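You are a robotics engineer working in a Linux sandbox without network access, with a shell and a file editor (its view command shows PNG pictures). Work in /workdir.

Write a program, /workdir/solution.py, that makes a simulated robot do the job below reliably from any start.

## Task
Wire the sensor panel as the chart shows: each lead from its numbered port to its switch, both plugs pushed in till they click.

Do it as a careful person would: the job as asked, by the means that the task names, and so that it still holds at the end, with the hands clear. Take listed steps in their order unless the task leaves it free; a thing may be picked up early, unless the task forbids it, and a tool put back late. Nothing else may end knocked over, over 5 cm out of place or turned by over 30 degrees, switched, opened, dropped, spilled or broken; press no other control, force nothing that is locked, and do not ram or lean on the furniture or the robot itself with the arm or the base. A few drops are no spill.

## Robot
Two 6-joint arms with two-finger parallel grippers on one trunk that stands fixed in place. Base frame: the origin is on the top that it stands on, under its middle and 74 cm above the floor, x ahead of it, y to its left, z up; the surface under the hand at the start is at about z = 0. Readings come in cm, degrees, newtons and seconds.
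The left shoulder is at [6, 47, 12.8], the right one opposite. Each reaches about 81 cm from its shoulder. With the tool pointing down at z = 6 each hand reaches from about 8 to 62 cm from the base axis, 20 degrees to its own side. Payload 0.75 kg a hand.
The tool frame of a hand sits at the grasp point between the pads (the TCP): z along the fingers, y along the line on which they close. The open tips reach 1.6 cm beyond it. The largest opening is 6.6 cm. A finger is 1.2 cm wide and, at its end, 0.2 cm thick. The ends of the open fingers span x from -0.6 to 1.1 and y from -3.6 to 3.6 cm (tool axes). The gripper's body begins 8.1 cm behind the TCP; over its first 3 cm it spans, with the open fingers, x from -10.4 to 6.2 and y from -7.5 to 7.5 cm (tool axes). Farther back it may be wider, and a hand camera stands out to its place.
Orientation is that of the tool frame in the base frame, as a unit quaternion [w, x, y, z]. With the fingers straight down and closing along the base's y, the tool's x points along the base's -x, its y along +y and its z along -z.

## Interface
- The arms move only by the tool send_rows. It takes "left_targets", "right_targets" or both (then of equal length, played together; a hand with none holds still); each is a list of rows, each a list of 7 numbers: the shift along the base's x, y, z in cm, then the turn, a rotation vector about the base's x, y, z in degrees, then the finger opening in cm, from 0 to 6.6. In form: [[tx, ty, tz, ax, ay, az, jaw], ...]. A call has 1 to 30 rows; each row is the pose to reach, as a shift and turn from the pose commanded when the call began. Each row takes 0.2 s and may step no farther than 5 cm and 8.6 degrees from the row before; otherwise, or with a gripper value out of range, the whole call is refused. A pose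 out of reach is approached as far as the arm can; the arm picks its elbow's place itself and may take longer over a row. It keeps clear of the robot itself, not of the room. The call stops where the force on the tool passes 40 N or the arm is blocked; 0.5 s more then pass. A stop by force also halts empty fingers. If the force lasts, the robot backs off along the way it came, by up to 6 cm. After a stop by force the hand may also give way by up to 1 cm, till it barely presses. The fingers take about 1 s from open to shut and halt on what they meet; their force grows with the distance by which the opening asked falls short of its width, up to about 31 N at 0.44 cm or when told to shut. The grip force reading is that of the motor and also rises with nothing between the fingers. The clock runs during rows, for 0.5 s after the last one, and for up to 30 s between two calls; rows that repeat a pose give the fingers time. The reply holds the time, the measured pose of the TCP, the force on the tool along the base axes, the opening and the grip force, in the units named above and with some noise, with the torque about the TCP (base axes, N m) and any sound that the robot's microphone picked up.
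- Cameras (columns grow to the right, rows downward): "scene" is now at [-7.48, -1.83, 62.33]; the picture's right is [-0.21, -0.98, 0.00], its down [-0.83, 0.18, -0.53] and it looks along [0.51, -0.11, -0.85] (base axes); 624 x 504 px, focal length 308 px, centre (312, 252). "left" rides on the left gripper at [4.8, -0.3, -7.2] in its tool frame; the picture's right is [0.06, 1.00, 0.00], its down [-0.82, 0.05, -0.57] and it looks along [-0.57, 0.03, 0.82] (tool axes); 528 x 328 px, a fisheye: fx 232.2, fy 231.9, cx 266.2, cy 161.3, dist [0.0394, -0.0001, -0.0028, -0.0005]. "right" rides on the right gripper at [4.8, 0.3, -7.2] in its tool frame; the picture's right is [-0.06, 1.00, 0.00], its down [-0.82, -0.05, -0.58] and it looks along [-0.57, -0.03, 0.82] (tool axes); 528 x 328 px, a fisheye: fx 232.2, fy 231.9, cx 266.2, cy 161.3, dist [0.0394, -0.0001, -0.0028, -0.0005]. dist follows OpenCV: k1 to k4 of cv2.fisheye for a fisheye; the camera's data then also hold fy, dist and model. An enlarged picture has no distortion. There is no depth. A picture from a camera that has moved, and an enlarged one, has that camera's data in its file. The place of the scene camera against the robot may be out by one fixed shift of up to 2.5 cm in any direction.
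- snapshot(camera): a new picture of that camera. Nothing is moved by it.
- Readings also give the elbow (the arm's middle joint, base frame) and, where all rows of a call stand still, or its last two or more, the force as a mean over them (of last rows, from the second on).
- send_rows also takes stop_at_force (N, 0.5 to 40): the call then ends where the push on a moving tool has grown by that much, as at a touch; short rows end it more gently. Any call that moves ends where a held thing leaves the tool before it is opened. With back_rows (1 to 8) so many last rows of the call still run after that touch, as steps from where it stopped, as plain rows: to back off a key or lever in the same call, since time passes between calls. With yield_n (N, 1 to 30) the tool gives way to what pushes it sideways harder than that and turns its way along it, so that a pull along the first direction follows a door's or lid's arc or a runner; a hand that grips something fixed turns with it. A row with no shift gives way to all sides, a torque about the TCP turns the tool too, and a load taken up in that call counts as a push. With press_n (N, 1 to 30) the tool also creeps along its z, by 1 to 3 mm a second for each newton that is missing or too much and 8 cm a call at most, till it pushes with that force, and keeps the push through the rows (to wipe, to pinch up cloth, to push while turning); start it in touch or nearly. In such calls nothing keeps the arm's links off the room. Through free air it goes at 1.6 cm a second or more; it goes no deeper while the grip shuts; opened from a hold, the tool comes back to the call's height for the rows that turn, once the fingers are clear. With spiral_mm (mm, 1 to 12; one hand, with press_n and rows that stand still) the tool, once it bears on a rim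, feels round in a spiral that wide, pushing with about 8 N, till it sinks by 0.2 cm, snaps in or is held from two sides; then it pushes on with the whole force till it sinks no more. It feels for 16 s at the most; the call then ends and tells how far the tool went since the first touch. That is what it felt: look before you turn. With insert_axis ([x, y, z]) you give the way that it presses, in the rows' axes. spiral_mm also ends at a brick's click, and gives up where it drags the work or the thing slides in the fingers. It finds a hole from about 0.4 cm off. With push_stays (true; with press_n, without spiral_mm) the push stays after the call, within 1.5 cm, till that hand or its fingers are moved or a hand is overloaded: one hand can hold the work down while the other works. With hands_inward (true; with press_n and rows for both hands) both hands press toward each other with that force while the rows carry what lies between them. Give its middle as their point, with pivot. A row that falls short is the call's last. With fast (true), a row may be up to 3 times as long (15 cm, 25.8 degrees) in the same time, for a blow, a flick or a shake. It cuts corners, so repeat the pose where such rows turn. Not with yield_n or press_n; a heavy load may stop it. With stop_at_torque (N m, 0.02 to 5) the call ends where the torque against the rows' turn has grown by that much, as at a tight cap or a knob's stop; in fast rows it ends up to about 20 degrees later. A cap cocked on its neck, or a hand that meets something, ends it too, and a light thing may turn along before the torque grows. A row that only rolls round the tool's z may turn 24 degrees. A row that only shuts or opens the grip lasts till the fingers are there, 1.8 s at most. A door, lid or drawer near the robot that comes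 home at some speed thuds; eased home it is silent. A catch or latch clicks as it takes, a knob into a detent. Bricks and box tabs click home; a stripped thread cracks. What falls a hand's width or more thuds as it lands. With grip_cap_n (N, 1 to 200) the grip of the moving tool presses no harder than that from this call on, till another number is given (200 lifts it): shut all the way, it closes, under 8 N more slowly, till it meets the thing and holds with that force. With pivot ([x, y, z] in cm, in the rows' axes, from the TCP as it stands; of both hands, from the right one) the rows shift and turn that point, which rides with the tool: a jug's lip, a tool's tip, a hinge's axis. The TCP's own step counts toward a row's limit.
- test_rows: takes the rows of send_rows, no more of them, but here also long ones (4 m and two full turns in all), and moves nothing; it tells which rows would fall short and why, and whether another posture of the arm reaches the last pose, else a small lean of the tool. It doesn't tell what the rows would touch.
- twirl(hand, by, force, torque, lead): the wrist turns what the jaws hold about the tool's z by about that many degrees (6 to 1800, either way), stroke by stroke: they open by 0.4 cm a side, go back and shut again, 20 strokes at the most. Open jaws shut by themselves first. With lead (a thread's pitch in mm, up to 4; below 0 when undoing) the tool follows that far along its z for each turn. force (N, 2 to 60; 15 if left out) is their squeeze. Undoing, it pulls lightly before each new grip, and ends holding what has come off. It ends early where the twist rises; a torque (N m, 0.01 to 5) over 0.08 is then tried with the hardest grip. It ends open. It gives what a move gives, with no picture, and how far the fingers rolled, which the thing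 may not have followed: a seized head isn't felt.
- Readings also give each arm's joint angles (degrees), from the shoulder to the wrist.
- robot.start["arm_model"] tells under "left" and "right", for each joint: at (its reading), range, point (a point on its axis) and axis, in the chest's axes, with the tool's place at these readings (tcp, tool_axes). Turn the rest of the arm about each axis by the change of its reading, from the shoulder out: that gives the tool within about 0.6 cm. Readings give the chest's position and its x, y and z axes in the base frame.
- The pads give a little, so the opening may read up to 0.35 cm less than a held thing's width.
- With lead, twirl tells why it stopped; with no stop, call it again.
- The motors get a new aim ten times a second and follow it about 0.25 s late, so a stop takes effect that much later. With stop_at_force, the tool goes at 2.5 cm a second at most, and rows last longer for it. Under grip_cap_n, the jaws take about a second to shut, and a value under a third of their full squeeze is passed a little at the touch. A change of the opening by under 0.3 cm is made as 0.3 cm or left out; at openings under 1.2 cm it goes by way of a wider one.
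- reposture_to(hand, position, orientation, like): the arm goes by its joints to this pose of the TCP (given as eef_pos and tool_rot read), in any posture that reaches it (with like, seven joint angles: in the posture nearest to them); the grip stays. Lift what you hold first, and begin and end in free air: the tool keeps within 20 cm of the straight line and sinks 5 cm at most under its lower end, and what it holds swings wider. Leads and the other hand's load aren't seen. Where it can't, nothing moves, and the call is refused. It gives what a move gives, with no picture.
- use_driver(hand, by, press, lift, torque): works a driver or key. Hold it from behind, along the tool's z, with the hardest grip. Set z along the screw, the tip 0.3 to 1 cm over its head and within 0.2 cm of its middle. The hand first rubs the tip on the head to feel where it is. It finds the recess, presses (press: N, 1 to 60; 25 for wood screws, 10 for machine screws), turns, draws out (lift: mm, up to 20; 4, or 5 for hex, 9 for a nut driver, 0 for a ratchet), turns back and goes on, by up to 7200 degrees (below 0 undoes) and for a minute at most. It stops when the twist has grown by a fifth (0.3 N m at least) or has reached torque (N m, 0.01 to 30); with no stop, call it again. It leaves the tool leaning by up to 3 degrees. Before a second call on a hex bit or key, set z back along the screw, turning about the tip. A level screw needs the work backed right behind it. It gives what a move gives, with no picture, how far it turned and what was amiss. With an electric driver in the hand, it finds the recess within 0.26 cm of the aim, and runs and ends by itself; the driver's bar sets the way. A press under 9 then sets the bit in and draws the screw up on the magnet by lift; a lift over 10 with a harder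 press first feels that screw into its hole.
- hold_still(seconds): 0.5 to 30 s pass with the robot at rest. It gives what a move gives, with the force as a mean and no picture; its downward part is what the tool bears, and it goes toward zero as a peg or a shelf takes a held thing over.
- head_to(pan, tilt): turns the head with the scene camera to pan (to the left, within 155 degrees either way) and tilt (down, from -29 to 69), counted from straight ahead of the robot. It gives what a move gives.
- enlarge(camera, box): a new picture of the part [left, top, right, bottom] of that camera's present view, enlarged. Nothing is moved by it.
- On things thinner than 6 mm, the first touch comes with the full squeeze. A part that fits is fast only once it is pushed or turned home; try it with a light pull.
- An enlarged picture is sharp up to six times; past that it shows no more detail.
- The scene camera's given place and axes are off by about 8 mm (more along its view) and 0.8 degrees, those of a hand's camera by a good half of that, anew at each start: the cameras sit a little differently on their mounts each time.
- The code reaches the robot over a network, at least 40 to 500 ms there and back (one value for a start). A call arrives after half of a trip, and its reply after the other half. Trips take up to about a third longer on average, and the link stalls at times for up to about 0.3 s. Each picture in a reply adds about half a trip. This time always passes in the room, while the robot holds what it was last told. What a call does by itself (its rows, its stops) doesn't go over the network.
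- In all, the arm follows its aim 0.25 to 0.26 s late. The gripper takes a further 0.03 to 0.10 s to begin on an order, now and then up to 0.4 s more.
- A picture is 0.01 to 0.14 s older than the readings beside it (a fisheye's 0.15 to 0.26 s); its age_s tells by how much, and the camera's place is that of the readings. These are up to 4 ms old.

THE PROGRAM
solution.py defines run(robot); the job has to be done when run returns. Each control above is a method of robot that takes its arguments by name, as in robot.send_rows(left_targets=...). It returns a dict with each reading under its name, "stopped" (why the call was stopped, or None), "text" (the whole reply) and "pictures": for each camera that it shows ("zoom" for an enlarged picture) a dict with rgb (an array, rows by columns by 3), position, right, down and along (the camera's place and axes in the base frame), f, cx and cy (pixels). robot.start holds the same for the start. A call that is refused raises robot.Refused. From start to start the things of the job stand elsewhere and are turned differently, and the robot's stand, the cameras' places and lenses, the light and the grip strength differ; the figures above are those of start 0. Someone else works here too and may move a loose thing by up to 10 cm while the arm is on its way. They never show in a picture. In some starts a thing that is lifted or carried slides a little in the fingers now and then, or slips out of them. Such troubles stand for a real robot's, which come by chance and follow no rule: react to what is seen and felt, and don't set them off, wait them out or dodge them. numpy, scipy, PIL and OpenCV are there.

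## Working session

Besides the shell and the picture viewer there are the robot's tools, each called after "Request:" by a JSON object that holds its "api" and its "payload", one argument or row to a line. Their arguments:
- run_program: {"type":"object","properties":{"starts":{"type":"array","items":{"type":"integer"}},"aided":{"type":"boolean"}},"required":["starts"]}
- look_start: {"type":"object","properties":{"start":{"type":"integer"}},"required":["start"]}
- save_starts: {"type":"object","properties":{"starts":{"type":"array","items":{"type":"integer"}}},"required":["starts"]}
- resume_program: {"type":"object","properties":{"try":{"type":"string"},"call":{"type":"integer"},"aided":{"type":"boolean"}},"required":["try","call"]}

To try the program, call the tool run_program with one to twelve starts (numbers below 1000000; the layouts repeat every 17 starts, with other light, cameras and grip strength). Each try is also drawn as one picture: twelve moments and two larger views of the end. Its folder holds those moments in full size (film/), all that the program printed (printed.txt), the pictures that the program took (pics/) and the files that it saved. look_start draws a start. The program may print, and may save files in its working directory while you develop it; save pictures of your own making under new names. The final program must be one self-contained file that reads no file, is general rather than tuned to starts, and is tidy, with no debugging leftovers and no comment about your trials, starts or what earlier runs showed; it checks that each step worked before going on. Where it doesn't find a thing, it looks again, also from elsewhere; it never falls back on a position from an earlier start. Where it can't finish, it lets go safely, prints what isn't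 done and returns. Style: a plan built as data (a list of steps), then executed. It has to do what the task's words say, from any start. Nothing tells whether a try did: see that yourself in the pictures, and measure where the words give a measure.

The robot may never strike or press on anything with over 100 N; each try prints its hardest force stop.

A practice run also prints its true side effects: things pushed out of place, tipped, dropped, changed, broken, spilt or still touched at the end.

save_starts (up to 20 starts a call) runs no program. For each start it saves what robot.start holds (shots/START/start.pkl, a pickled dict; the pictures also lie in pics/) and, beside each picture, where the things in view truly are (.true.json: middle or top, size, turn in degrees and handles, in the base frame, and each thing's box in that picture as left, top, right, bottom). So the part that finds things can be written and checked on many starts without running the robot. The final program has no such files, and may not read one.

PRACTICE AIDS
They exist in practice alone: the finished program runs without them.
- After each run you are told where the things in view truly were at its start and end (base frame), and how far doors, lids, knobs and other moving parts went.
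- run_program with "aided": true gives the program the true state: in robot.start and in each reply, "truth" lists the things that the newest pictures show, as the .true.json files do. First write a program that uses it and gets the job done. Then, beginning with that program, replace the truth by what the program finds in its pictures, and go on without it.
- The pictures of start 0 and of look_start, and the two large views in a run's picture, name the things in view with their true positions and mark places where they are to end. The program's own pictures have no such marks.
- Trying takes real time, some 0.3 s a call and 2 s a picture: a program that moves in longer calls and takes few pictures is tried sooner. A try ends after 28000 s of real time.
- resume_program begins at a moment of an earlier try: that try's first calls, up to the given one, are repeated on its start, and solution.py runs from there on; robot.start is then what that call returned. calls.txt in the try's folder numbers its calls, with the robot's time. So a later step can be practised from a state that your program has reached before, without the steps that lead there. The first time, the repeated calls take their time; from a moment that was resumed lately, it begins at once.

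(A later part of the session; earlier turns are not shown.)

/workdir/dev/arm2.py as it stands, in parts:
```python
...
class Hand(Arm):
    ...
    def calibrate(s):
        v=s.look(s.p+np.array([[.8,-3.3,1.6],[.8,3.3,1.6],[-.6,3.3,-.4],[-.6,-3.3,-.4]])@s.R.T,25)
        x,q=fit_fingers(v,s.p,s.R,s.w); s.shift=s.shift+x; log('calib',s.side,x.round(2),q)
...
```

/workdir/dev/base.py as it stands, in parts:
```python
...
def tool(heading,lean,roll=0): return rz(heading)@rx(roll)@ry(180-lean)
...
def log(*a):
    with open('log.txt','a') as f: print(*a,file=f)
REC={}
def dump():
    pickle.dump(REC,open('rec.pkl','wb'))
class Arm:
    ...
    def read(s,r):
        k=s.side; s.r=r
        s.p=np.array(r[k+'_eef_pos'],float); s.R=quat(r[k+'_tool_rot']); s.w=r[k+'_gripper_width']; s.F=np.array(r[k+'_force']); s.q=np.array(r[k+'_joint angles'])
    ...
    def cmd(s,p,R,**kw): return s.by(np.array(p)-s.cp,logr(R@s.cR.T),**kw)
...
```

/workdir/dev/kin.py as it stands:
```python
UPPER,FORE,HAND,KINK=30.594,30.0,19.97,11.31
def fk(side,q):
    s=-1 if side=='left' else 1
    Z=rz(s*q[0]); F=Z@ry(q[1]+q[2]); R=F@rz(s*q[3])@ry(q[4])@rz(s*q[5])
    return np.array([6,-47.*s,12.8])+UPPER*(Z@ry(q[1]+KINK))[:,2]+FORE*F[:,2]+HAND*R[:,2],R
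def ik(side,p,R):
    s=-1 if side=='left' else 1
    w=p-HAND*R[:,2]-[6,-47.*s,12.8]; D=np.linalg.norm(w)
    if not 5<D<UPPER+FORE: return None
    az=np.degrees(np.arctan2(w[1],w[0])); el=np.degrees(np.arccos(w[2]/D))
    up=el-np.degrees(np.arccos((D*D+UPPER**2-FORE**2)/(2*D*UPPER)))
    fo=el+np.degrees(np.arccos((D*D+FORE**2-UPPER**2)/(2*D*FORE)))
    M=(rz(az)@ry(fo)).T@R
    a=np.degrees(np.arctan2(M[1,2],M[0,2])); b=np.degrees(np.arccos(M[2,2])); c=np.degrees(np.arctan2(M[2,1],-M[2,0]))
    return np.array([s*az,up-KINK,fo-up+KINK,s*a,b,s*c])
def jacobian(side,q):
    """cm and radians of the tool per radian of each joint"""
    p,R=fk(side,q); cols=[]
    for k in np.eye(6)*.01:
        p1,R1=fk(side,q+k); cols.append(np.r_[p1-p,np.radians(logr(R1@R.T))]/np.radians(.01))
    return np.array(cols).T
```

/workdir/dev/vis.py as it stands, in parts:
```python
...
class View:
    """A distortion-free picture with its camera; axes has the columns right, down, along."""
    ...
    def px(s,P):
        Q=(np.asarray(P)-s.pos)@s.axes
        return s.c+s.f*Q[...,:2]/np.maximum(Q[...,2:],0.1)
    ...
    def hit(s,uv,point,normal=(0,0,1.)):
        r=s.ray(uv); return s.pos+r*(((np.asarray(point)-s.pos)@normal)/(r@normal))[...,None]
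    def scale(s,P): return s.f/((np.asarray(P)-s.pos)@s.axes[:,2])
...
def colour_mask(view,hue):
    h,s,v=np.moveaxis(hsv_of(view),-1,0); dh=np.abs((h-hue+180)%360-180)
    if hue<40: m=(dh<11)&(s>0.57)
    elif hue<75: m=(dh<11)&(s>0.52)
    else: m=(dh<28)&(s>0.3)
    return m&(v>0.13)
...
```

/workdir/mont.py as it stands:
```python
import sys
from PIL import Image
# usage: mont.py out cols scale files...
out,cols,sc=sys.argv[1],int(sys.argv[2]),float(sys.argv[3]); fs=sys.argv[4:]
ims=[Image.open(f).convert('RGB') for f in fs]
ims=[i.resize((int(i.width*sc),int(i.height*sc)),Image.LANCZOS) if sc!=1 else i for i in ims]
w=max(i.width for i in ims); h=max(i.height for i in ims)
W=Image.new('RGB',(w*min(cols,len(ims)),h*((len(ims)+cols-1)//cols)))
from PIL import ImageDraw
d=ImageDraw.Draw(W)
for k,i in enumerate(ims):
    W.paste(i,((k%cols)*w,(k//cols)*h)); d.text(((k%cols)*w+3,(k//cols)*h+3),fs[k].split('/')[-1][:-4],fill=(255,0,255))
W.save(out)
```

```bash
cd /workdir; cut -c1-450 $(ls -d runs/* | tail -1)/log.txt | tail -n +13
```

```text
  place err [ 0.17  0.22 -0.92] [ 0.7  0.  -0.1] u [-0.57  0.25 -0.97  1.26 -0.61 -1.03] sig [-1  1 -1  1 -1 -1] F [-2.8  5.5 -0.1]
  place err [ 0.01 -0.1  -0.05] [-0.2  0.2 -0. ] u [-0.5   0.15 -0.86  1.   -0.39 -0.87] sig [-1  1 -1  1 -1 -1] F [-2.6  5.7  0.5]
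creep 0.15 [-0.08 -0.03 -0.01] dq [-0.19  0.09 -0.15  0.03 -0.03 -0.21] lag [-0.17  0.   -0.07  0.2   0.01 -0.29]
creep 0.15 [-0.03 -0.08 -0.01] dq [-0.37  0.19 -0.3   0.06 -0.05 -0.42] lag [-0.13 -0.1   0.1   0.17 -0.04 -0.22]
creep 0.15 [-0.02  0.    0.  ] dq [-0.56  0.28 -0.46  0.1  -0.08 -0.63] lag [-0.1  -0.04  0.02  0.2  -0.12 -0.18]
creep 0.15 [-0.04  0.05 -0.02] dq [-0.74  0.38 -0.61  0.13 -0.1  -0.84] lag [-0.    0.02 -0.03 -0.11 -0.11  0.08]
creep 0.15 [0.02 0.04 0.03] dq [-0.93  0.47 -0.77  0.16 -0.13 -1.04] lag [ 0.09  0.07 -0.01 -0.16 -0.03  0.19]
creep 0.15 [-0.01  0.07  0.05] dq [-1.11  0.57 -0.92  0.19 -0.15 -1.25] lag [ 0.05  0.09 -0.   -0.15 -0.19  0.18]
creep 0.15 [-0.08  0.01  0.04] dq [-1.29  0.67 -1.08  0.23 -0.17 -1.46] lag [-0.07  0.03  0.07 -0.14 -0.25  0.08]
creep 0.15 [0.   0.05 0.04] dq [-1.48  0.77 -1.24  0.26 -0.19 -1.67] lag [ 0.05  0.04  0.05 -0.15 -0.19  0.19]
  place err [ 0.01  0.03 -0.03] [ 0.2 -0.1  0. ] u [-0.49  0.09 -0.73  0.98 -0.79 -0.75] sig [-1  1 -1  1 -1 -1] F [-2.3  5.   0.3]
creep 0.3 [-0.01 -0.07  0.01] dq [-0.37  0.19 -0.3   0.06 -0.06 -0.41] lag [-0.04 -0.08  0.15 -0.02 -0.06  0.11]
creep 0.3 [ 0.04 -0.01  0.03] dq [-0.74  0.38 -0.61  0.12 -0.11 -0.83] lag [ 0.05 -0.    0.07 -0.03 -0.01  0.2 ]
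creep 0.3 [-0.02 -0.07  0.02] dq [-1.11  0.57 -0.92  0.18 -0.16 -1.25] lag [-0.06 -0.06  0.15 -0.03 -0.07  0.11]
creep 0.3 [-0.05 -0.04  0.  ] dq [-1.48  0.76 -1.24  0.25 -0.2  -1.66] lag [-0.08 -0.02  0.02 -0.   -0.02  0.05]
creep 0.3 [-0.07 -0.09 -0.03] dq [-1.84  0.96 -1.56  0.31 -0.25 -2.08] lag [-0.13 -0.1   0.1   0.   -0.03 -0.01]
creep 0.3 [-0.08 -0.04  0.02] dq [-2.2   1.17 -1.89  0.38 -0.29 -2.49] lag [-0.11  0.02  0.   -0.   -0.05  0.02]
  place err [0.   0.   0.02] [-0.2  0.   0.1] u [-0.55  0.23 -0.87  0.89 -0.6  -0.79] sig [-1  1 -1  1 -1 -1] F [-3.2  5.3  0.7]
held [33.66  7.3   5.29] [ 0.2 -0.7] 0.8422932572638013 tool [-0.67 -0.    1.78] [-0.902  0.002  0.432] truth [33.4, 6.8, 5.2] yaw -85.0 tilt 91
socket [39.12  7.56  4.87] [ 0.6 -2.1] 1.0
tip-S [-3.24 -0.26  0.39]
  place err [ 0.12 -0.05  0.  ] [ 0.  -0.1  0.1] u [-0.49  0.07 -0.63  1.03 -0.67 -0.89] sig [-1  1 -1  1 -1 -1] F [-3.1  4.4  0.9]
held [34.53  7.62  4.78] [ 0.6 -2. ] 0.8447630178517799 tool [-0.67  0.02  1.81] [-0.901  0.002  0.433] truth [34.2, 7.1, 4.7] yaw -91.0 tilt 90
socket [39.19  7.55  4.89] [ 0.6 -2.1] 1.0
tip-S [-2.44  0.09 -0.18]
  place err [ 0.05 -0.07 -0.  ] [-0.2  0.2 -0.1] u [-0.36  0.01 -0.48  0.68 -0.53 -0.5 ] sig [-1  1 -1  1 -1 -1] F [0.  1.1 0.9]
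held [36.01  7.54  4.82] [ 0.4 -2.2] 0.82862651334573 tool [-0.66  0.01  1.8 ] [-0.902  0.001  0.431] truth [35.7, 7.0, 4.7] yaw -93.0 tilt 89
half [39.21  7.54  4.94] 1.0
tip-S [-0.99  0.02 -0.21]
  place err [ 0.05  0.2  -0.01] [ 0.4 -0.4 -0. ] u [-0.38  0.14 -0.83  1.31 -0.56 -0.81] sig [-1  1 -1  1 -1 -1] F [-2.1  4.4  0.9]
held [36.59  7.81  4.91] [ 0.6 -1.7] 0.8424359026329933 tool [-0.7  -0.    1.78] [-0.902  0.002  0.431] truth [36.3, 7.3, 4.8] yaw -90.0 tilt 90
tip-S [-0.41  0.29 -0.1 ]
spiral t 66.0 p [36.16  6.62  6.71] e [ 0.74 -0.7   0.26] er [ 0.1  0.8 -2.1] F [-9.9 -0.8  5.3] w 1.29 g 31.3 stop None
['the left tool went since the first touch: [0.54, -0.55, 0.65]'] [36.7, 6.2, 4.9] yaw -160.0 tilt 68
held [38.52  6.61  3.82] [1.  3.2] 0.3385304859899423 tool [-1.08  0.11  3.57] [-0.943  0.045  0.33 ] truth [36.7, 6.2, 4.9] yaw -160.0 tilt 68
open t 67.6 p [38.56  8.36  6.78] e [3.14 1.04 0.33] er [0.5 0.2 0.1] F [-1.4  3.1  2.6] w 2.41 g 0.1 stop None
off t 68.8 p [37.58  8.52  9.25] e [ 3.16  1.21 -1.24] er [ 2.2  0.5 -0.1] F [ 0.8 -1.5 -3.2] w 2.41 g 0.1 stop None
```

```bash
cd /workdir; cat dev/all.py; python3 - <<'E'
exec(open('dev/all.py').read())
for i in range(17):
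    s=pickle.load(open(f'shots/{i}/start.pkl','rb')); v=View(s['pictures']['scene'])
    m=colour_mask(v,51).astype(np.uint8); dt=cv2.distanceTransform(m,cv2.DIST_L2,5)
    n,lab,st,c=cv2.connectedComponentsWithStats(cv2.morphologyEx(m,cv2.MORPH_OPEN,np.ones((3,3))))
    k=np.argsort(-st[1:,4])[:3]+1
    print(i,s['left_eef_pos'],s['right_eef_pos'],s['head pan, tilt'],v.pos,round(v.f),[(int(st[j,4]/v.scale(v.hit(c[j],[0,0,7]))**2),v.hit(c[j],[0,0,7])[:2].round().tolist()) for j in k])
E
```

```text
for _f in ('base','kin','vis'): exec(open(f'/workdir/dev/{_f}.py').read())
np.set_printoptions(precision=2,suppress=True,linewidth=200)
0 [39.63, 46.97, 26.17] [39.94, -44.91, 26.76] [-12.2, 58.3] [-7.48 -1.83 62.33] 308 [(210, [41.0, -9.0]), (67, [69.0, -8.0]), (19, [7.0, -17.0])]
1 [29.71, 19.19, 26.68] [28.34, -5.64, 26.54] [8.8, 51.5] [-6.35  1.49 63.43] 273 [(197, [47.0, 5.0]), (4, [16.0, -16.0]), (4, [14.0, 25.0])]
2 [30.09, 46.97, 32.48] [30.72, -28.4, 33.24] [-2.7, 51.0] [-6.17 -0.47 63.53] 248 [(201, [41.0, -12.0]), (30, [69.0, 5.0]), (35, [91.0, 9.0])]
3 [33.67, 10.51, 26.59] [26.43, -11.59, 30.57] [-0.2, 58.4] [-7.3  -0.03 62.33] 248 [(217, [43.0, 2.0]), (15, [54.0, 25.0]), (16, [71.0, 2.0])]
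4 [31.34, 16.36, 29.54] [26.44, -11.5, 29.68] [-2.9, 56.0] [-6.93 -0.46 62.69] 262 [(220, [46.0, 2.0]), (16, [82.0, 10.0]), (14, [108.0, 14.0])]
5 [29.06, 20.14, 26.74] [28.38, -5.27, 26.55] [13.7, 53.2] [-6.75  2.25 63.15] 278 [(195, [45.0, 6.0]), (30, [81.0, 26.0]), (32, [105.0, 31.0])]
6 [27.55, 22.26, 31.01] [30.07, -47.01, 32.51] [21.5, 63.6] [-8.73  2.86 61.57] 249 [(223, [42.0, 9.0]), (38, [103.0, 40.0]), (3, [9.0, -11.0])]
7 [28.47, 4.4, 26.56] [29.97, -18.58, 26.68] [-2.8, 62.6] [-8.02 -0.4  61.7 ] 309 [(209, [42.0, -7.0]), (14, [75.0, -14.0]), (11, [57.0, 9.0])]
8 [28.57, 3.93, 26.59] [35.47, -40.05, 26.82] [-5.0, 56.5] [-7.01 -0.79 62.62] 295 [(193, [39.0, -10.0]), (54, [70.0, -15.0]), (19, [11.0, -17.0])]
9 [31.07, 16.75, 26.65] [32.08, -14.69, 26.71] [3.4, 55.3] [-6.81  0.55 62.81] 288 [(209, [36.0, 1.0]), (34, [87.0, 24.0]), (17, [49.0, 18.0])]
10 [32.41, 13.93, 26.64] [33.16, -12.09, 26.61] [-4.9, 49.9] [-6.04 -0.85 63.71] 280 [(219, [45.0, 2.0]), (32, [75.0, 11.0]), (35, [99.0, 15.0])]
11 [28.54, 4.26, 26.57] [31.22, -16.5, 26.68] [-6.7, 55.9] [-6.95 -1.05 62.72] 312 [(196, [46.0, -6.0]), (3, [22.0, 20.0]), (3, [16.0, -20.0])]
12 [25.81, 12.95, 29.63] [32.34, -14.07, 26.68] [0.7, 47.4] [-5.67  0.12 64.15] 271 [(213, [45.0, 1.0]), (20, [81.0, 9.0]), (24, [105.0, 12.0])]
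13 [33.03, 12.36, 26.62] [32.63, -13.17, 26.61] [3.4, 55.5] [-6.85  0.54 62.77] 290 [(210, [45.0, -1.0]), (29, [79.0, -4.0]), (4, [17.0, -13.0])]
14 [28.42, 4.69, 26.57] [29.69, -19.09, 26.74] [-14.8, 64.8] [-8.64 -1.94 61.42] 250 [(225, [38.0, -2.0]), (17, [71.0, -5.0]), (6, [10.0, -27.0])]
15 [31.26, 16.29, 26.61] [31.88, -15.12, 26.64] [-8.5, 60.2] [-7.69 -1.25 62.05] 275 [(217, [45.0, -2.0]), (66, [77.0, 6.0]), (43, [101.0, 20.0])]
16 [29.68, 19.18, 26.73] [33.93, -9.73, 26.58] [3.6, 56.1] [-6.95  0.58 62.68] 243 [(211, [45.0, 5.0]), (31, [80.0, 13.0]), (36, [106.0, 17.0])]
```

```bash
cd /workdir; cat > dev/e7.py <<'E'
def box_of(v,lo,hi):
    P=np.array([[x,y,z] for x in (lo[0],hi[0]) for y in (lo[1],hi[1]) for z in (lo[2],hi[2])]); uv=v.px(P)
    return [int(b) for b in np.r_[np.maximum(uv.min(0),0),np.minimum(uv.max(0),[v.w,v.h])]]
def run(robot):
  try:
    L=Hand(robot,'left'); R=Hand(robot,'right')
    for H,y in ((L,49),(R,-49)): H.cmd([30,y,27],tool(0,0),step=4); H.calibrate()
    robot.head_to(pan=0,tilt=56)
    r=robot.snapshot(camera='scene'); REC['whole']=dict(pic=r['pictures']['scene'],truth=r['truth']); v=View(r['pictures']['scene'])
    n,lab,st,c=cv2.connectedComponentsWithStats(cv2.morphologyEx(colour_mask(v,51).astype(np.uint8),cv2.MORPH_OPEN,np.ones((3,3))))
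    hub=v.hit(c[1+np.argmax(st[1:,4])],[0,0,7]); x,y=hub[:2]
    for tag,lo,hi in (('pl',[x-8,y-4,3],[x+6,y+30,12]),('pr',[x-8,y-36,3],[x+6,y+2,12]),('chart',[x+10,y-30,0],[x+22,y+30,36]),('tl',[2,-4,0],[x+4,52,3]),('tr',[2,-54,0],[x+4,4,3])):
        b=box_of(v,lo,hi); r=robot.enlarge(camera='scene',box=b); REC[tag]=dict(pic=r['pictures']['zoom'],truth=r['truth']); log(tag,b,r['pictures']['zoom']['rgb'].shape,r['pictures']['zoom']['f'])
  finally: dump()
E
./mk base.py kin.py vis.py arm2.py e7.py
```

```text
(no output)
```

Request:
{"api": "run_program", "payload": {
  "starts": [0,1,2,3,4,5,6,7,8],
  "aided": true
}}

```text
start 0: the program ran to its end; ended at 7 s after 11 calls; force stops 0; side effects: none; picture: runs/013_start0/film.png
truly, at the start (base frame, cm): orange lead middle [31.7, 1.1, 0.4]; orange plug middle [31.0, 25.5, 0.7], turned 3.0 degrees; orange plug middle [31.8, -23.3, 0.7], turned 173.0 degrees; green lead middle [33.5, -15.9, 0.4]; green plug middle [35.5, 8.3, 0.7], turned 167.0 degrees; green plug middle [33.7, -40.3, 0.7], turned 1.0 degrees; yellow lead middle [11.3, -6.5, 0.3]; yellow plug middle [14.0, 17.8, 0.7], turned -3.0 degrees; yellow plug middle [8.3, -30.9, 0.7], turned 170.0 degrees; purple lead middle [25.6, -20.5, 0.3]; purple plug middle [27.1, 3.9, 0.7], turned 0.0 degrees; purple plug middle [23.8, -45.0, 0.7], turned 173.0 degrees; blue lead middle [19.4, -1.1, 0.3]; blue plug middle [20.3, 23.4, 0.7], turned 175.0 degrees; blue plug middle [18.8, -25.6, 0.7], turned 2.0 degrees; wiring chart middle [57.8, -16.1, 17.3], turned -93.0 degrees
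truly, at the end (base frame, cm): orange lead middle [31.7, 1.1, 0.4]; orange plug middle [31.0, 25.5, 0.7], turned 3.0 degrees; orange plug middle [31.8, -23.3, 0.7], turned 173.0 degrees; green lead middle [33.5, -15.9, 0.4]; green plug middle [35.5, 8.3, 0.7], turned 167.0 degrees; green plug middle [33.7, -40.3, 0.7], turned 1.0 degrees; yellow lead middle [11.3, -6.5, 0.3]; yellow plug middle [14.0, 17.8, 0.7], turned -3.0 degrees; yellow plug middle [8.3, -30.9, 0.7], turned 170.0 degrees; purple lead middle [25.6, -20.5, 0.3]; purple plug middle [27.1, 3.9, 0.7], turned 0.0 degrees; purple plug middle [23.8, -45.0, 0.7], turned 173.0 degrees; blue lead middle [19.4, -1.1, 0.3]; blue plug middle [20.3, 23.4, 0.7], turned 175.0 degrees; blue plug middle [18.8, -25.6, 0.7], turned 2.0 degrees; wiring chart middle [57.8, -16.1, 17.3], turned -93.0 degrees

start 1: the program ran to its end; ended at 7 s after 11 calls; force stops 0; side effects: none; picture: runs/013_start1/film.png
truly, at the start (base frame, cm): orange lead middle [42.1, -2.7, 0.5]; orange plug middle [40.0, 21.7, 0.7], turned -172.0 degrees; orange plug middle [42.9, -27.2, 0.7], turned 8.0 degrees; green lead middle [38.5, 15.8, 0.3]; green plug middle [39.9, 40.2, 0.7], turned 175.0 degrees; green plug middle [38.0, -8.7, 0.7], turned 1.0 degrees; yellow lead middle [16.8, 5.7, 0.3]; yellow plug middle [15.5, 30.2, 0.7], turned 6.0 degrees; yellow plug middle [17.9, -18.8, 0.7], turned 179.0 degrees; purple lead middle [41.4, 7.2, 0.3]; purple plug middle [37.9, 31.4, 0.7], turned 4.0 degrees; purple plug middle [43.6, -17.1, 0.7], turned 179.0 degrees; blue lead middle [30.1, -3.5, 0.3]; blue plug middle [25.3, 20.5, 0.7], turned -172.0 degrees; blue plug middle [35.1, -27.5, 0.7],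 turned 15.0 degrees; wiring chart middle [63.1, 14.7, 17.3], turned -93.0 degrees
truly, at the end (base frame, cm): orange lead middle [42.1, -2.7, 0.5]; orange plug middle [40.0, 21.7, 0.7], turned -172.0 degrees; orange plug middle [42.9, -27.2, 0.7], turned 8.0 degrees; green lead middle [38.5, 15.8, 0.3]; green plug middle [39.9, 40.2, 0.7], turned 175.0 degrees; green plug middle [38.0, -8.7, 0.7], turned 1.0 degrees; yellow lead middle [16.8, 5.7, 0.3]; yellow plug middle [15.5, 30.2, 0.7], turned 6.0 degrees; yellow plug middle [17.9, -18.8, 0.7], turned 179.0 degrees; purple lead middle [41.4, 7.2, 0.3]; purple plug middle [37.9, 31.4, 0.7], turned 4.0 degrees; purple plug middle [43.6, -17.1, 0.7], turned 179.0 degrees; blue lead middle [30.1, -3.5, 0.3]; blue plug middle [25.3, 20.5, 0.7], turned -172.0 degrees; blue plug middle [35.1, -27.5, 0.7], turned 15.0 degrees

start 2: the program ran to its end; ended at 5 s after 11 calls; force stops 0; side effects: none; picture: runs/013_start2/film.png
truly, at the start (base frame, cm): orange lead middle [26.6, 5.9, 0.5]; orange plug middle [32.0, 29.5, 0.7], turned -5.0 degrees; orange plug middle [14.4, -14.1, 1.1], turned 118.0 degrees; green lead middle [33.6, -15.2, 0.3]; green plug middle [32.7, 9.2, 0.7], turned 179.0 degrees; green plug middle [34.8, -39.7, 0.7], turned 6.0 degrees; yellow lead middle [14.9, -1.7, 0.3]; yellow plug middle [19.0, 22.5, 0.7], turned -6.0 degrees; yellow plug middle [10.6, -25.8, 0.7], turned 166.0 degrees; purple lead middle [23.7, -5.1, 0.4]; purple plug middle [23.9, 19.3, 0.7], turned 3.0 degrees; purple plug middle [24.6, -29.5, 0.7], turned -177.0 degrees; blue lead middle [24.2, -19.2, 0.3]; blue plug middle [19.2, 4.7, 0.7], turned -171.0 degrees; blue plug middle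 [29.4, -43.2, 0.7], turned 14.0 degrees; wiring chart middle [60.3, -8.0, 17.3], turned -80.0 degrees
truly, at the end (base frame, cm): orange lead middle [26.6, 5.9, 0.5]; orange plug middle [32.0, 29.5, 0.7], turned -5.0 degrees; orange plug middle [14.4, -14.1, 1.1], turned 118.0 degrees; green lead middle [33.6, -15.2, 0.3]; green plug middle [32.7, 9.2, 0.7], turned 179.0 degrees; green plug middle [34.8, -39.7, 0.7], turned 6.0 degrees; yellow lead middle [14.9, -1.7, 0.3]; yellow plug middle [19.0, 22.5, 0.7], turned -6.0 degrees; yellow plug middle [10.6, -25.8, 0.7], turned 166.0 degrees; purple lead middle [23.7, -5.1, 0.4]; purple plug middle [23.9, 19.3, 0.7], turned 3.0 degrees; purple plug middle [24.6, -29.5, 0.7], turned -177.0 degrees; blue lead middle [24.2, -19.2, 0.3]; blue plug middle [19.2, 4.7, 0.7], turned -171.0 degrees; blue plug middle [29.4, -43.2, 0.7], turned 14.0 degrees

start 3: the program ran to its end; ended at 9 s after 11 calls; force stops 0; side effects: none; picture: runs/013_start3/film.png
truly, at the start (base frame, cm): orange lead middle [29.3, 13.3, 0.5]; orange plug middle [27.5, 37.3, 0.7], turned 175.0 degrees; orange plug middle [37.8, -9.3, 0.7], turned 27.0 degrees; green lead middle [34.6, 4.9, 0.3]; green plug middle [37.8, 29.1, 0.7], turned 7.0 degrees; green plug middle [27.7, -18.5, 0.7], turned 157.0 degrees; yellow lead middle [12.9, 3.9, 0.3]; yellow plug middle [13.8, 28.4, 0.7], turned 1.0 degrees; yellow plug middle [11.8, -20.5, 0.7], turned 174.0 degrees; purple lead middle [27.7, -11.1, 0.7]; purple plug middle [27.4, 11.1, 1.2], turned -23.0 degrees; purple plug middle [37.4, -33.0, 0.7], turned -159.0 degrees; blue lead middle [23.7, 8.6, 0.3]; blue plug middle [20.9, 32.7, 0.7], turned 19.0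 degrees; blue plug middle [21.2, -15.6, 0.7], turned 165.0 degrees; wiring chart middle [57.6, 5.1, 17.3], turned -88.0 degrees
truly, at the end (base frame, cm): orange lead middle [29.3, 13.3, 0.5]; orange plug middle [27.5, 37.3, 0.7], turned 175.0 degrees; orange plug middle [37.8, -9.3, 0.7], turned 27.0 degrees; green lead middle [34.6, 4.9, 0.3]; green plug middle [37.8, 29.1, 0.7], turned 7.0 degrees; green plug middle [27.7, -18.5, 0.7], turned 157.0 degrees; yellow lead middle [12.9, 3.9, 0.3]; yellow plug middle [13.8, 28.4, 0.7], turned 1.0 degrees; yellow plug middle [11.8, -20.5, 0.7], turned 174.0 degrees; purple lead middle [27.7, -11.1, 0.7]; purple plug middle [27.4, 11.1, 1.2], turned -23.0 degrees; purple plug middle [37.4, -33.0, 0.7], turned -159.0 degrees; blue lead middle [23.7, 8.6, 0.3]; blue plug middle [20.9, 32.7, 0.7], turned 19.0 degrees; blue plug middle [21.2, -15.6, 0.7], turned 165.0 degrees

start 4: the program ran to its end; ended at 7 s after 11 calls; force stops 0; side effects: none; picture: runs/013_start4/film.png
truly, at the start (base frame, cm): orange lead middle [40.6, 2.3, 0.3]; orange plug middle [40.0, 26.8, 0.7], turned 4.0 degrees; orange plug middle [41.1, -22.1, 0.7], turned 178.0 degrees; green lead middle [39.9, -11.0, 0.4]; green plug middle [43.2, 13.3, 0.7], turned 173.0 degrees; green plug middle [37.1, -35.4, 0.7], turned 0.0 degrees; yellow lead middle [23.3, 9.8, 0.3]; yellow plug middle [24.1, 34.3, 0.7], turned 2.0 degrees; yellow plug middle [22.4, -14.7, 0.7], turned 175.0 degrees; purple lead middle [31.0, -4.3, 0.3]; purple plug middle [33.0, 20.2, 0.7], turned -1.0 degrees; purple plug middle [28.8, -28.7, 0.7], turned 172.0 degrees; blue lead middle [21.4, 0.9, 0.3]; blue plug middle [22.7, 25.3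, 0.7], turned 174.0 degrees; blue plug middle [20.3, -23.6, 0.7], turned 1.0 degrees; wiring chart middle [67.4, -7.3, 17.3], turned -89.0 degrees
truly, at the end (base frame, cm): orange lead middle [40.6, 2.3, 0.3]; orange plug middle [40.0, 26.8, 0.7], turned 4.0 degrees; orange plug middle [41.1, -22.1, 0.7], turned 178.0 degrees; green lead middle [39.9, -11.0, 0.4]; green plug middle [43.2, 13.3, 0.7], turned 173.0 degrees; green plug middle [37.1, -35.4, 0.7], turned 0.0 degrees; yellow lead middle [23.3, 9.8, 0.3]; yellow plug middle [24.1, 34.3, 0.7], turned 2.0 degrees; yellow plug middle [22.4, -14.7, 0.7], turned 175.0 degrees; purple lead middle [31.0, -4.3, 0.3]; purple plug middle [33.0, 20.2, 0.7], turned -1.0 degrees; purple plug middle [28.8, -28.7, 0.7], turned 172.0 degrees; blue lead middle [21.4, 0.9, 0.3]; blue plug middle [22.7, 25.3, 0.7], turned 174.0 degrees; blue plug middle [20.3, -23.6, 0.7], turned 1.0 degrees

start 5: the program ran to its end; ended at 12 s after 11 calls; force stops 0; side effects: none; picture: runs/013_start5/film.png
truly, at the start (base frame, cm): orange lead middle [26.0, 15.2, 0.3]; orange plug middle [23.8, 39.6, 0.7], turned 9.0 degrees; orange plug middle [27.8, -9.2, 0.7], turned -179.0 degrees; green lead middle [36.7, 2.9, 0.4]; green plug middle [35.2, 27.0, 0.7], turned 171.0 degrees; green plug middle [38.6, -21.2, 0.7], turned -2.0 degrees; yellow lead middle [19.8, 14.9, 0.3]; yellow plug middle [17.5, 39.3, 0.7], turned 9.0 degrees; yellow plug middle [21.9, -9.5, 0.7], turned -178.0 degrees; purple lead middle [33.9, -5.6, 0.3]; purple plug middle [40.1, 18.0, 0.7], turned -14.0 degrees; purple plug middle [30.8, -29.8, 0.7], turned 174.0 degrees; blue lead middle [25.1, -0.6, 0.5]; blue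 plug middle [27.3, 23.8, 0.8], turned -179.0 degrees; blue plug middle [23.7, -25.1, 0.7], turned 1.0 degrees; wiring chart middle [65.8, 6.0, 17.3], turned -103.0 degrees
truly, at the end (base frame, cm): orange lead middle [26.0, 15.2, 0.3]; orange plug middle [23.8, 39.6, 0.7], turned 9.0 degrees; orange plug middle [27.8, -9.2, 0.7], turned -179.0 degrees; green lead middle [36.7, 2.9, 0.4]; green plug middle [35.2, 27.0, 0.7], turned 171.0 degrees; green plug middle [38.6, -21.2, 0.7], turned -2.0 degrees; yellow lead middle [19.8, 14.9, 0.3]; yellow plug middle [17.5, 39.3, 0.7], turned 9.0 degrees; yellow plug middle [21.9, -9.5, 0.7], turned -178.0 degrees; purple lead middle [33.9, -5.6, 0.3]; purple plug middle [40.1, 18.0, 0.7], turned -14.0 degrees; purple plug middle [30.8, -29.8, 0.7], turned 174.0 degrees; blue lead middle [25.1, -0.6, 0.5]; blue plug middle [27.3, 23.8, 0.8], turned -179.0 degrees; blue plug middle [23.7, -25.1, 0.7], turned 1.0 degrees

start 6: the program ran to its end; ended at 5 s after 11 calls; force stops 0; side effects: none; picture: runs/013_start6/film.png
truly, at the start (base frame, cm): orange lead middle [28.6, 17.6, 0.4]; orange plug middle [33.1, 41.7, 0.7], turned -7.0 degrees; orange plug middle [22.8, -6.2, 0.8], turned 167.0 degrees; green lead middle [34.5, 1.6, 0.3]; green plug middle [33.7, 26.1, 0.7], turned 179.0 degrees; green plug middle [35.7, -22.9, 0.7], turned 6.0 degrees; yellow lead middle [12.4, 11.5, 0.3]; yellow plug middle [14.1, 36.0, 0.7], turned -1.0 degrees; yellow plug middle [10.5, -12.9, 0.7], turned 172.0 degrees; purple lead middle [25.5, 8.2, 0.3]; purple plug middle [26.1, 32.4, 0.7], turned -1.0 degrees; purple plug middle [26.3, -16.2, 0.7], turned 174.0 degrees; blue lead middle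 [16.1, 3.9, 0.3]; blue plug middle [18.7, 28.3, 0.7], turned 171.0 degrees; blue plug middle [13.8, -20.5, 0.7], turned -2.0 degrees; wiring chart middle [59.7, 13.1, 17.3], turned -100.0 degrees
truly, at the end (base frame, cm): orange lead middle [28.6, 17.6, 0.4]; orange plug middle [33.1, 41.7, 0.7], turned -7.0 degrees; orange plug middle [22.8, -6.2, 0.8], turned 167.0 degrees; green lead middle [34.5, 1.6, 0.3]; green plug middle [33.7, 26.1, 0.7], turned 179.0 degrees; green plug middle [35.7, -22.9, 0.7], turned 6.0 degrees; yellow lead middle [12.4, 11.5, 0.3]; yellow plug middle [14.1, 36.0, 0.7], turned -1.0 degrees; yellow plug middle [10.5, -12.9, 0.7], turned 172.0 degrees; purple lead middle [25.5, 8.2, 0.3]; purple plug middle [26.1, 32.4, 0.7], turned -1.0 degrees; purple plug middle [26.3, -16.2, 0.7], turned 174.0 degrees; blue lead middle [16.1, 3.9, 0.3]; blue plug middle [18.7, 28.3, 0.7], turned 171.0 degrees; blue plug middle [13.8, -20.5, 0.7], turned -2.0 degrees

start 7: the program ran to its end; ended at 9 s after 11 calls; force stops 0; side effects: none; picture: runs/013_start7/film.png
truly, at the start (base frame, cm): orange lead middle [23.4, -2.0, 0.3]; orange plug middle [23.2, 22.5, 0.7], turned 4.0 degrees; orange plug middle [23.3, -26.5, 0.7], turned 177.0 degrees; green lead middle [34.6, 5.6, 0.3]; green plug middle [34.0, 30.0, 0.7], turned 178.0 degrees; green plug middle [35.3, -18.9, 0.7], turned 5.0 degrees; yellow lead middle [12.5, -3.5, 0.3]; yellow plug middle [9.7, 20.9, 0.7], turned 10.0 degrees; yellow plug middle [15.0, -27.8, 0.7], turned -177.0 degrees; purple lead middle [37.0, -13.6, 0.3]; purple plug middle [37.3, 10.9, 0.7], turned 2.0 degrees; purple plug middle [36.3, -38.1, 0.7], turned 175.0 degrees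; blue lead middle [19.7, -10.5, 0.3]; blue plug middle [18.4, 13.9, 0.7], turned -180.0 degrees; blue plug middle [21.4, -35.0, 0.7], turned 7.0 degrees; wiring chart middle [62.6, -3.0, 17.3], turned -82.0 degrees
truly, at the end (base frame, cm): orange lead middle [23.4, -2.0, 0.3]; orange plug middle [23.2, 22.5, 0.7], turned 4.0 degrees; orange plug middle [23.3, -26.5, 0.7], turned 177.0 degrees; green lead middle [34.6, 5.6, 0.3]; green plug middle [34.0, 30.0, 0.7], turned 178.0 degrees; green plug middle [35.3, -18.9, 0.7], turned 5.0 degrees; yellow lead middle [12.5, -3.5, 0.3]; yellow plug middle [9.7, 20.9, 0.7], turned 10.0 degrees; yellow plug middle [15.0, -27.8, 0.7], turned -177.0 degrees; purple lead middle [37.0, -13.6, 0.3]; purple plug middle [37.3, 10.9, 0.7], turned 2.0 degrees; purple plug middle [36.3, -38.1, 0.7], turned 175.0 degrees; blue lead middle [19.7, -10.5, 0.3]; blue plug middle [18.4, 13.9, 0.7], turned -180.0 degrees; blue plug middle [21.4, -35.0, 0.7], turned 7.0 degrees

start 8: the program ran to its end; ended at 6 s after 11 calls; force stops 0; side effects: none; picture: runs/013_start8/film.png
truly, at the start (base frame, cm): orange lead middle [23.3, 1.2, 0.3]; orange plug middle [22.8, 25.6, 0.7], turned 4.0 degrees; orange plug middle [23.6, -23.3, 0.7], turned 177.0 degrees; green lead middle [33.7, -16.2, 0.3]; green plug middle [35.9, 8.2, 0.7], turned 174.0 degrees; green plug middle [31.8, -40.6, 0.7], turned -1.0 degrees; yellow lead middle [14.8, -7.0, 0.3]; yellow plug middle [13.8, 17.5, 0.7], turned 6.0 degrees; yellow plug middle [15.6, -31.5, 0.7], turned 179.0 degrees; purple lead middle [35.0, -4.0, 0.4]; purple plug middle [34.3, 20.3, 0.7], turned -2.0 degrees; purple plug middle [34.6, -28.2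, 0.7], turned 170.0 degrees; blue lead middle [28.5, -5.4, 0.3]; blue plug middle [28.6, 19.0, 0.7], turned 177.0 degrees; blue plug middle [28.7, -29.9, 0.7], turned 4.0 degrees; wiring chart middle [62.2, -18.1, 17.3], turned -93.0 degrees
truly, at the end (base frame, cm): orange lead middle [23.3, 1.2, 0.3]; orange plug middle [22.8, 25.6, 0.7], turned 4.0 degrees; orange plug middle [23.6, -23.3, 0.7], turned 177.0 degrees; green lead middle [33.7, -16.2, 0.3]; green plug middle [35.9, 8.2, 0.7], turned 174.0 degrees; green plug middle [31.8, -40.6, 0.7], turned -1.0 degrees; yellow lead middle [14.8, -7.0, 0.3]; yellow plug middle [13.8, 17.5, 0.7], turned 6.0 degrees; yellow plug middle [15.6, -31.5, 0.7], turned 179.0 degrees; purple lead middle [35.0, -4.0, 0.4]; purple plug middle [34.3, 20.3, 0.7], turned -2.0 degrees; purple plug middle [34.6, -28.2, 0.7], turned 170.0 degrees; blue lead middle [28.5, -5.4, 0.3]; blue plug middle [28.6, 19.0, 0.7], turned 177.0 degrees; blue plug middle [28.7, -29.9, 0.7], turned 4.0 degrees
```

```bash
cd /workdir; cat runs/013_start*/log.txt | head -24; cd runs/013_start1/pics;  python3 ../../../mont.py ../../../v/a.png 3 0.9 $(ls *.png | tail -6)
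```

```text
calib left [-0.85  0.15 -0.22] 1.0
calib right [ 0.11  0.32 -0.45] 0.7272727272727273
pl [210, 183, 373, 254] (504, 624, 3) 1177.0
pr [338, 183, 526, 254] (504, 624, 3) 1020.5
chart [192, 36, 531, 205] (504, 624, 3) 565.9
tl [17, 215, 334, 401] (504, 624, 3) 605.2
tr [288, 215, 616, 401] (504, 624, 3) 584.9
calib left [ 0.56  0.2  -0.88] 0.9772727272727273
calib right [-0.12 -0.49  0.34] 0.8181818181818182
pl [171, 174, 309, 234] (504, 624, 3) 1234.9
pr [284, 174, 438, 234] (504, 624, 3) 1106.6
chart [147, 47, 431, 195] (504, 624, 3) 600.1
tl [50, 202, 331, 383] (504, 624, 3) 606.5
tr [291, 202, 582, 383] (504, 624, 3) 585.6
calib left [-0.06  0.18  0.2 ] 0.8181818181818182
calib right [ 0.87  0.33 -1.19] 0.6136363636363636
pl [240, 195, 372, 253] (504, 624, 3) 1174.7
pr [342, 195, 496, 253] (504, 624, 3) 1006.9
chart [228, 77, 503, 213] (504, 624, 3) 563.9
tl [74, 221, 329, 371] (504, 624, 3) 608.1
tr [293, 221, 557, 371] (504, 624, 3) 587.4
calib left [ 0.26  0.   -0.44] 0.9545454545454546
calib right [-0.08 -0.4  -0.23] 0.7954545454545454
pl [189, 190, 318, 247] (504, 624, 3) 1198.9
```

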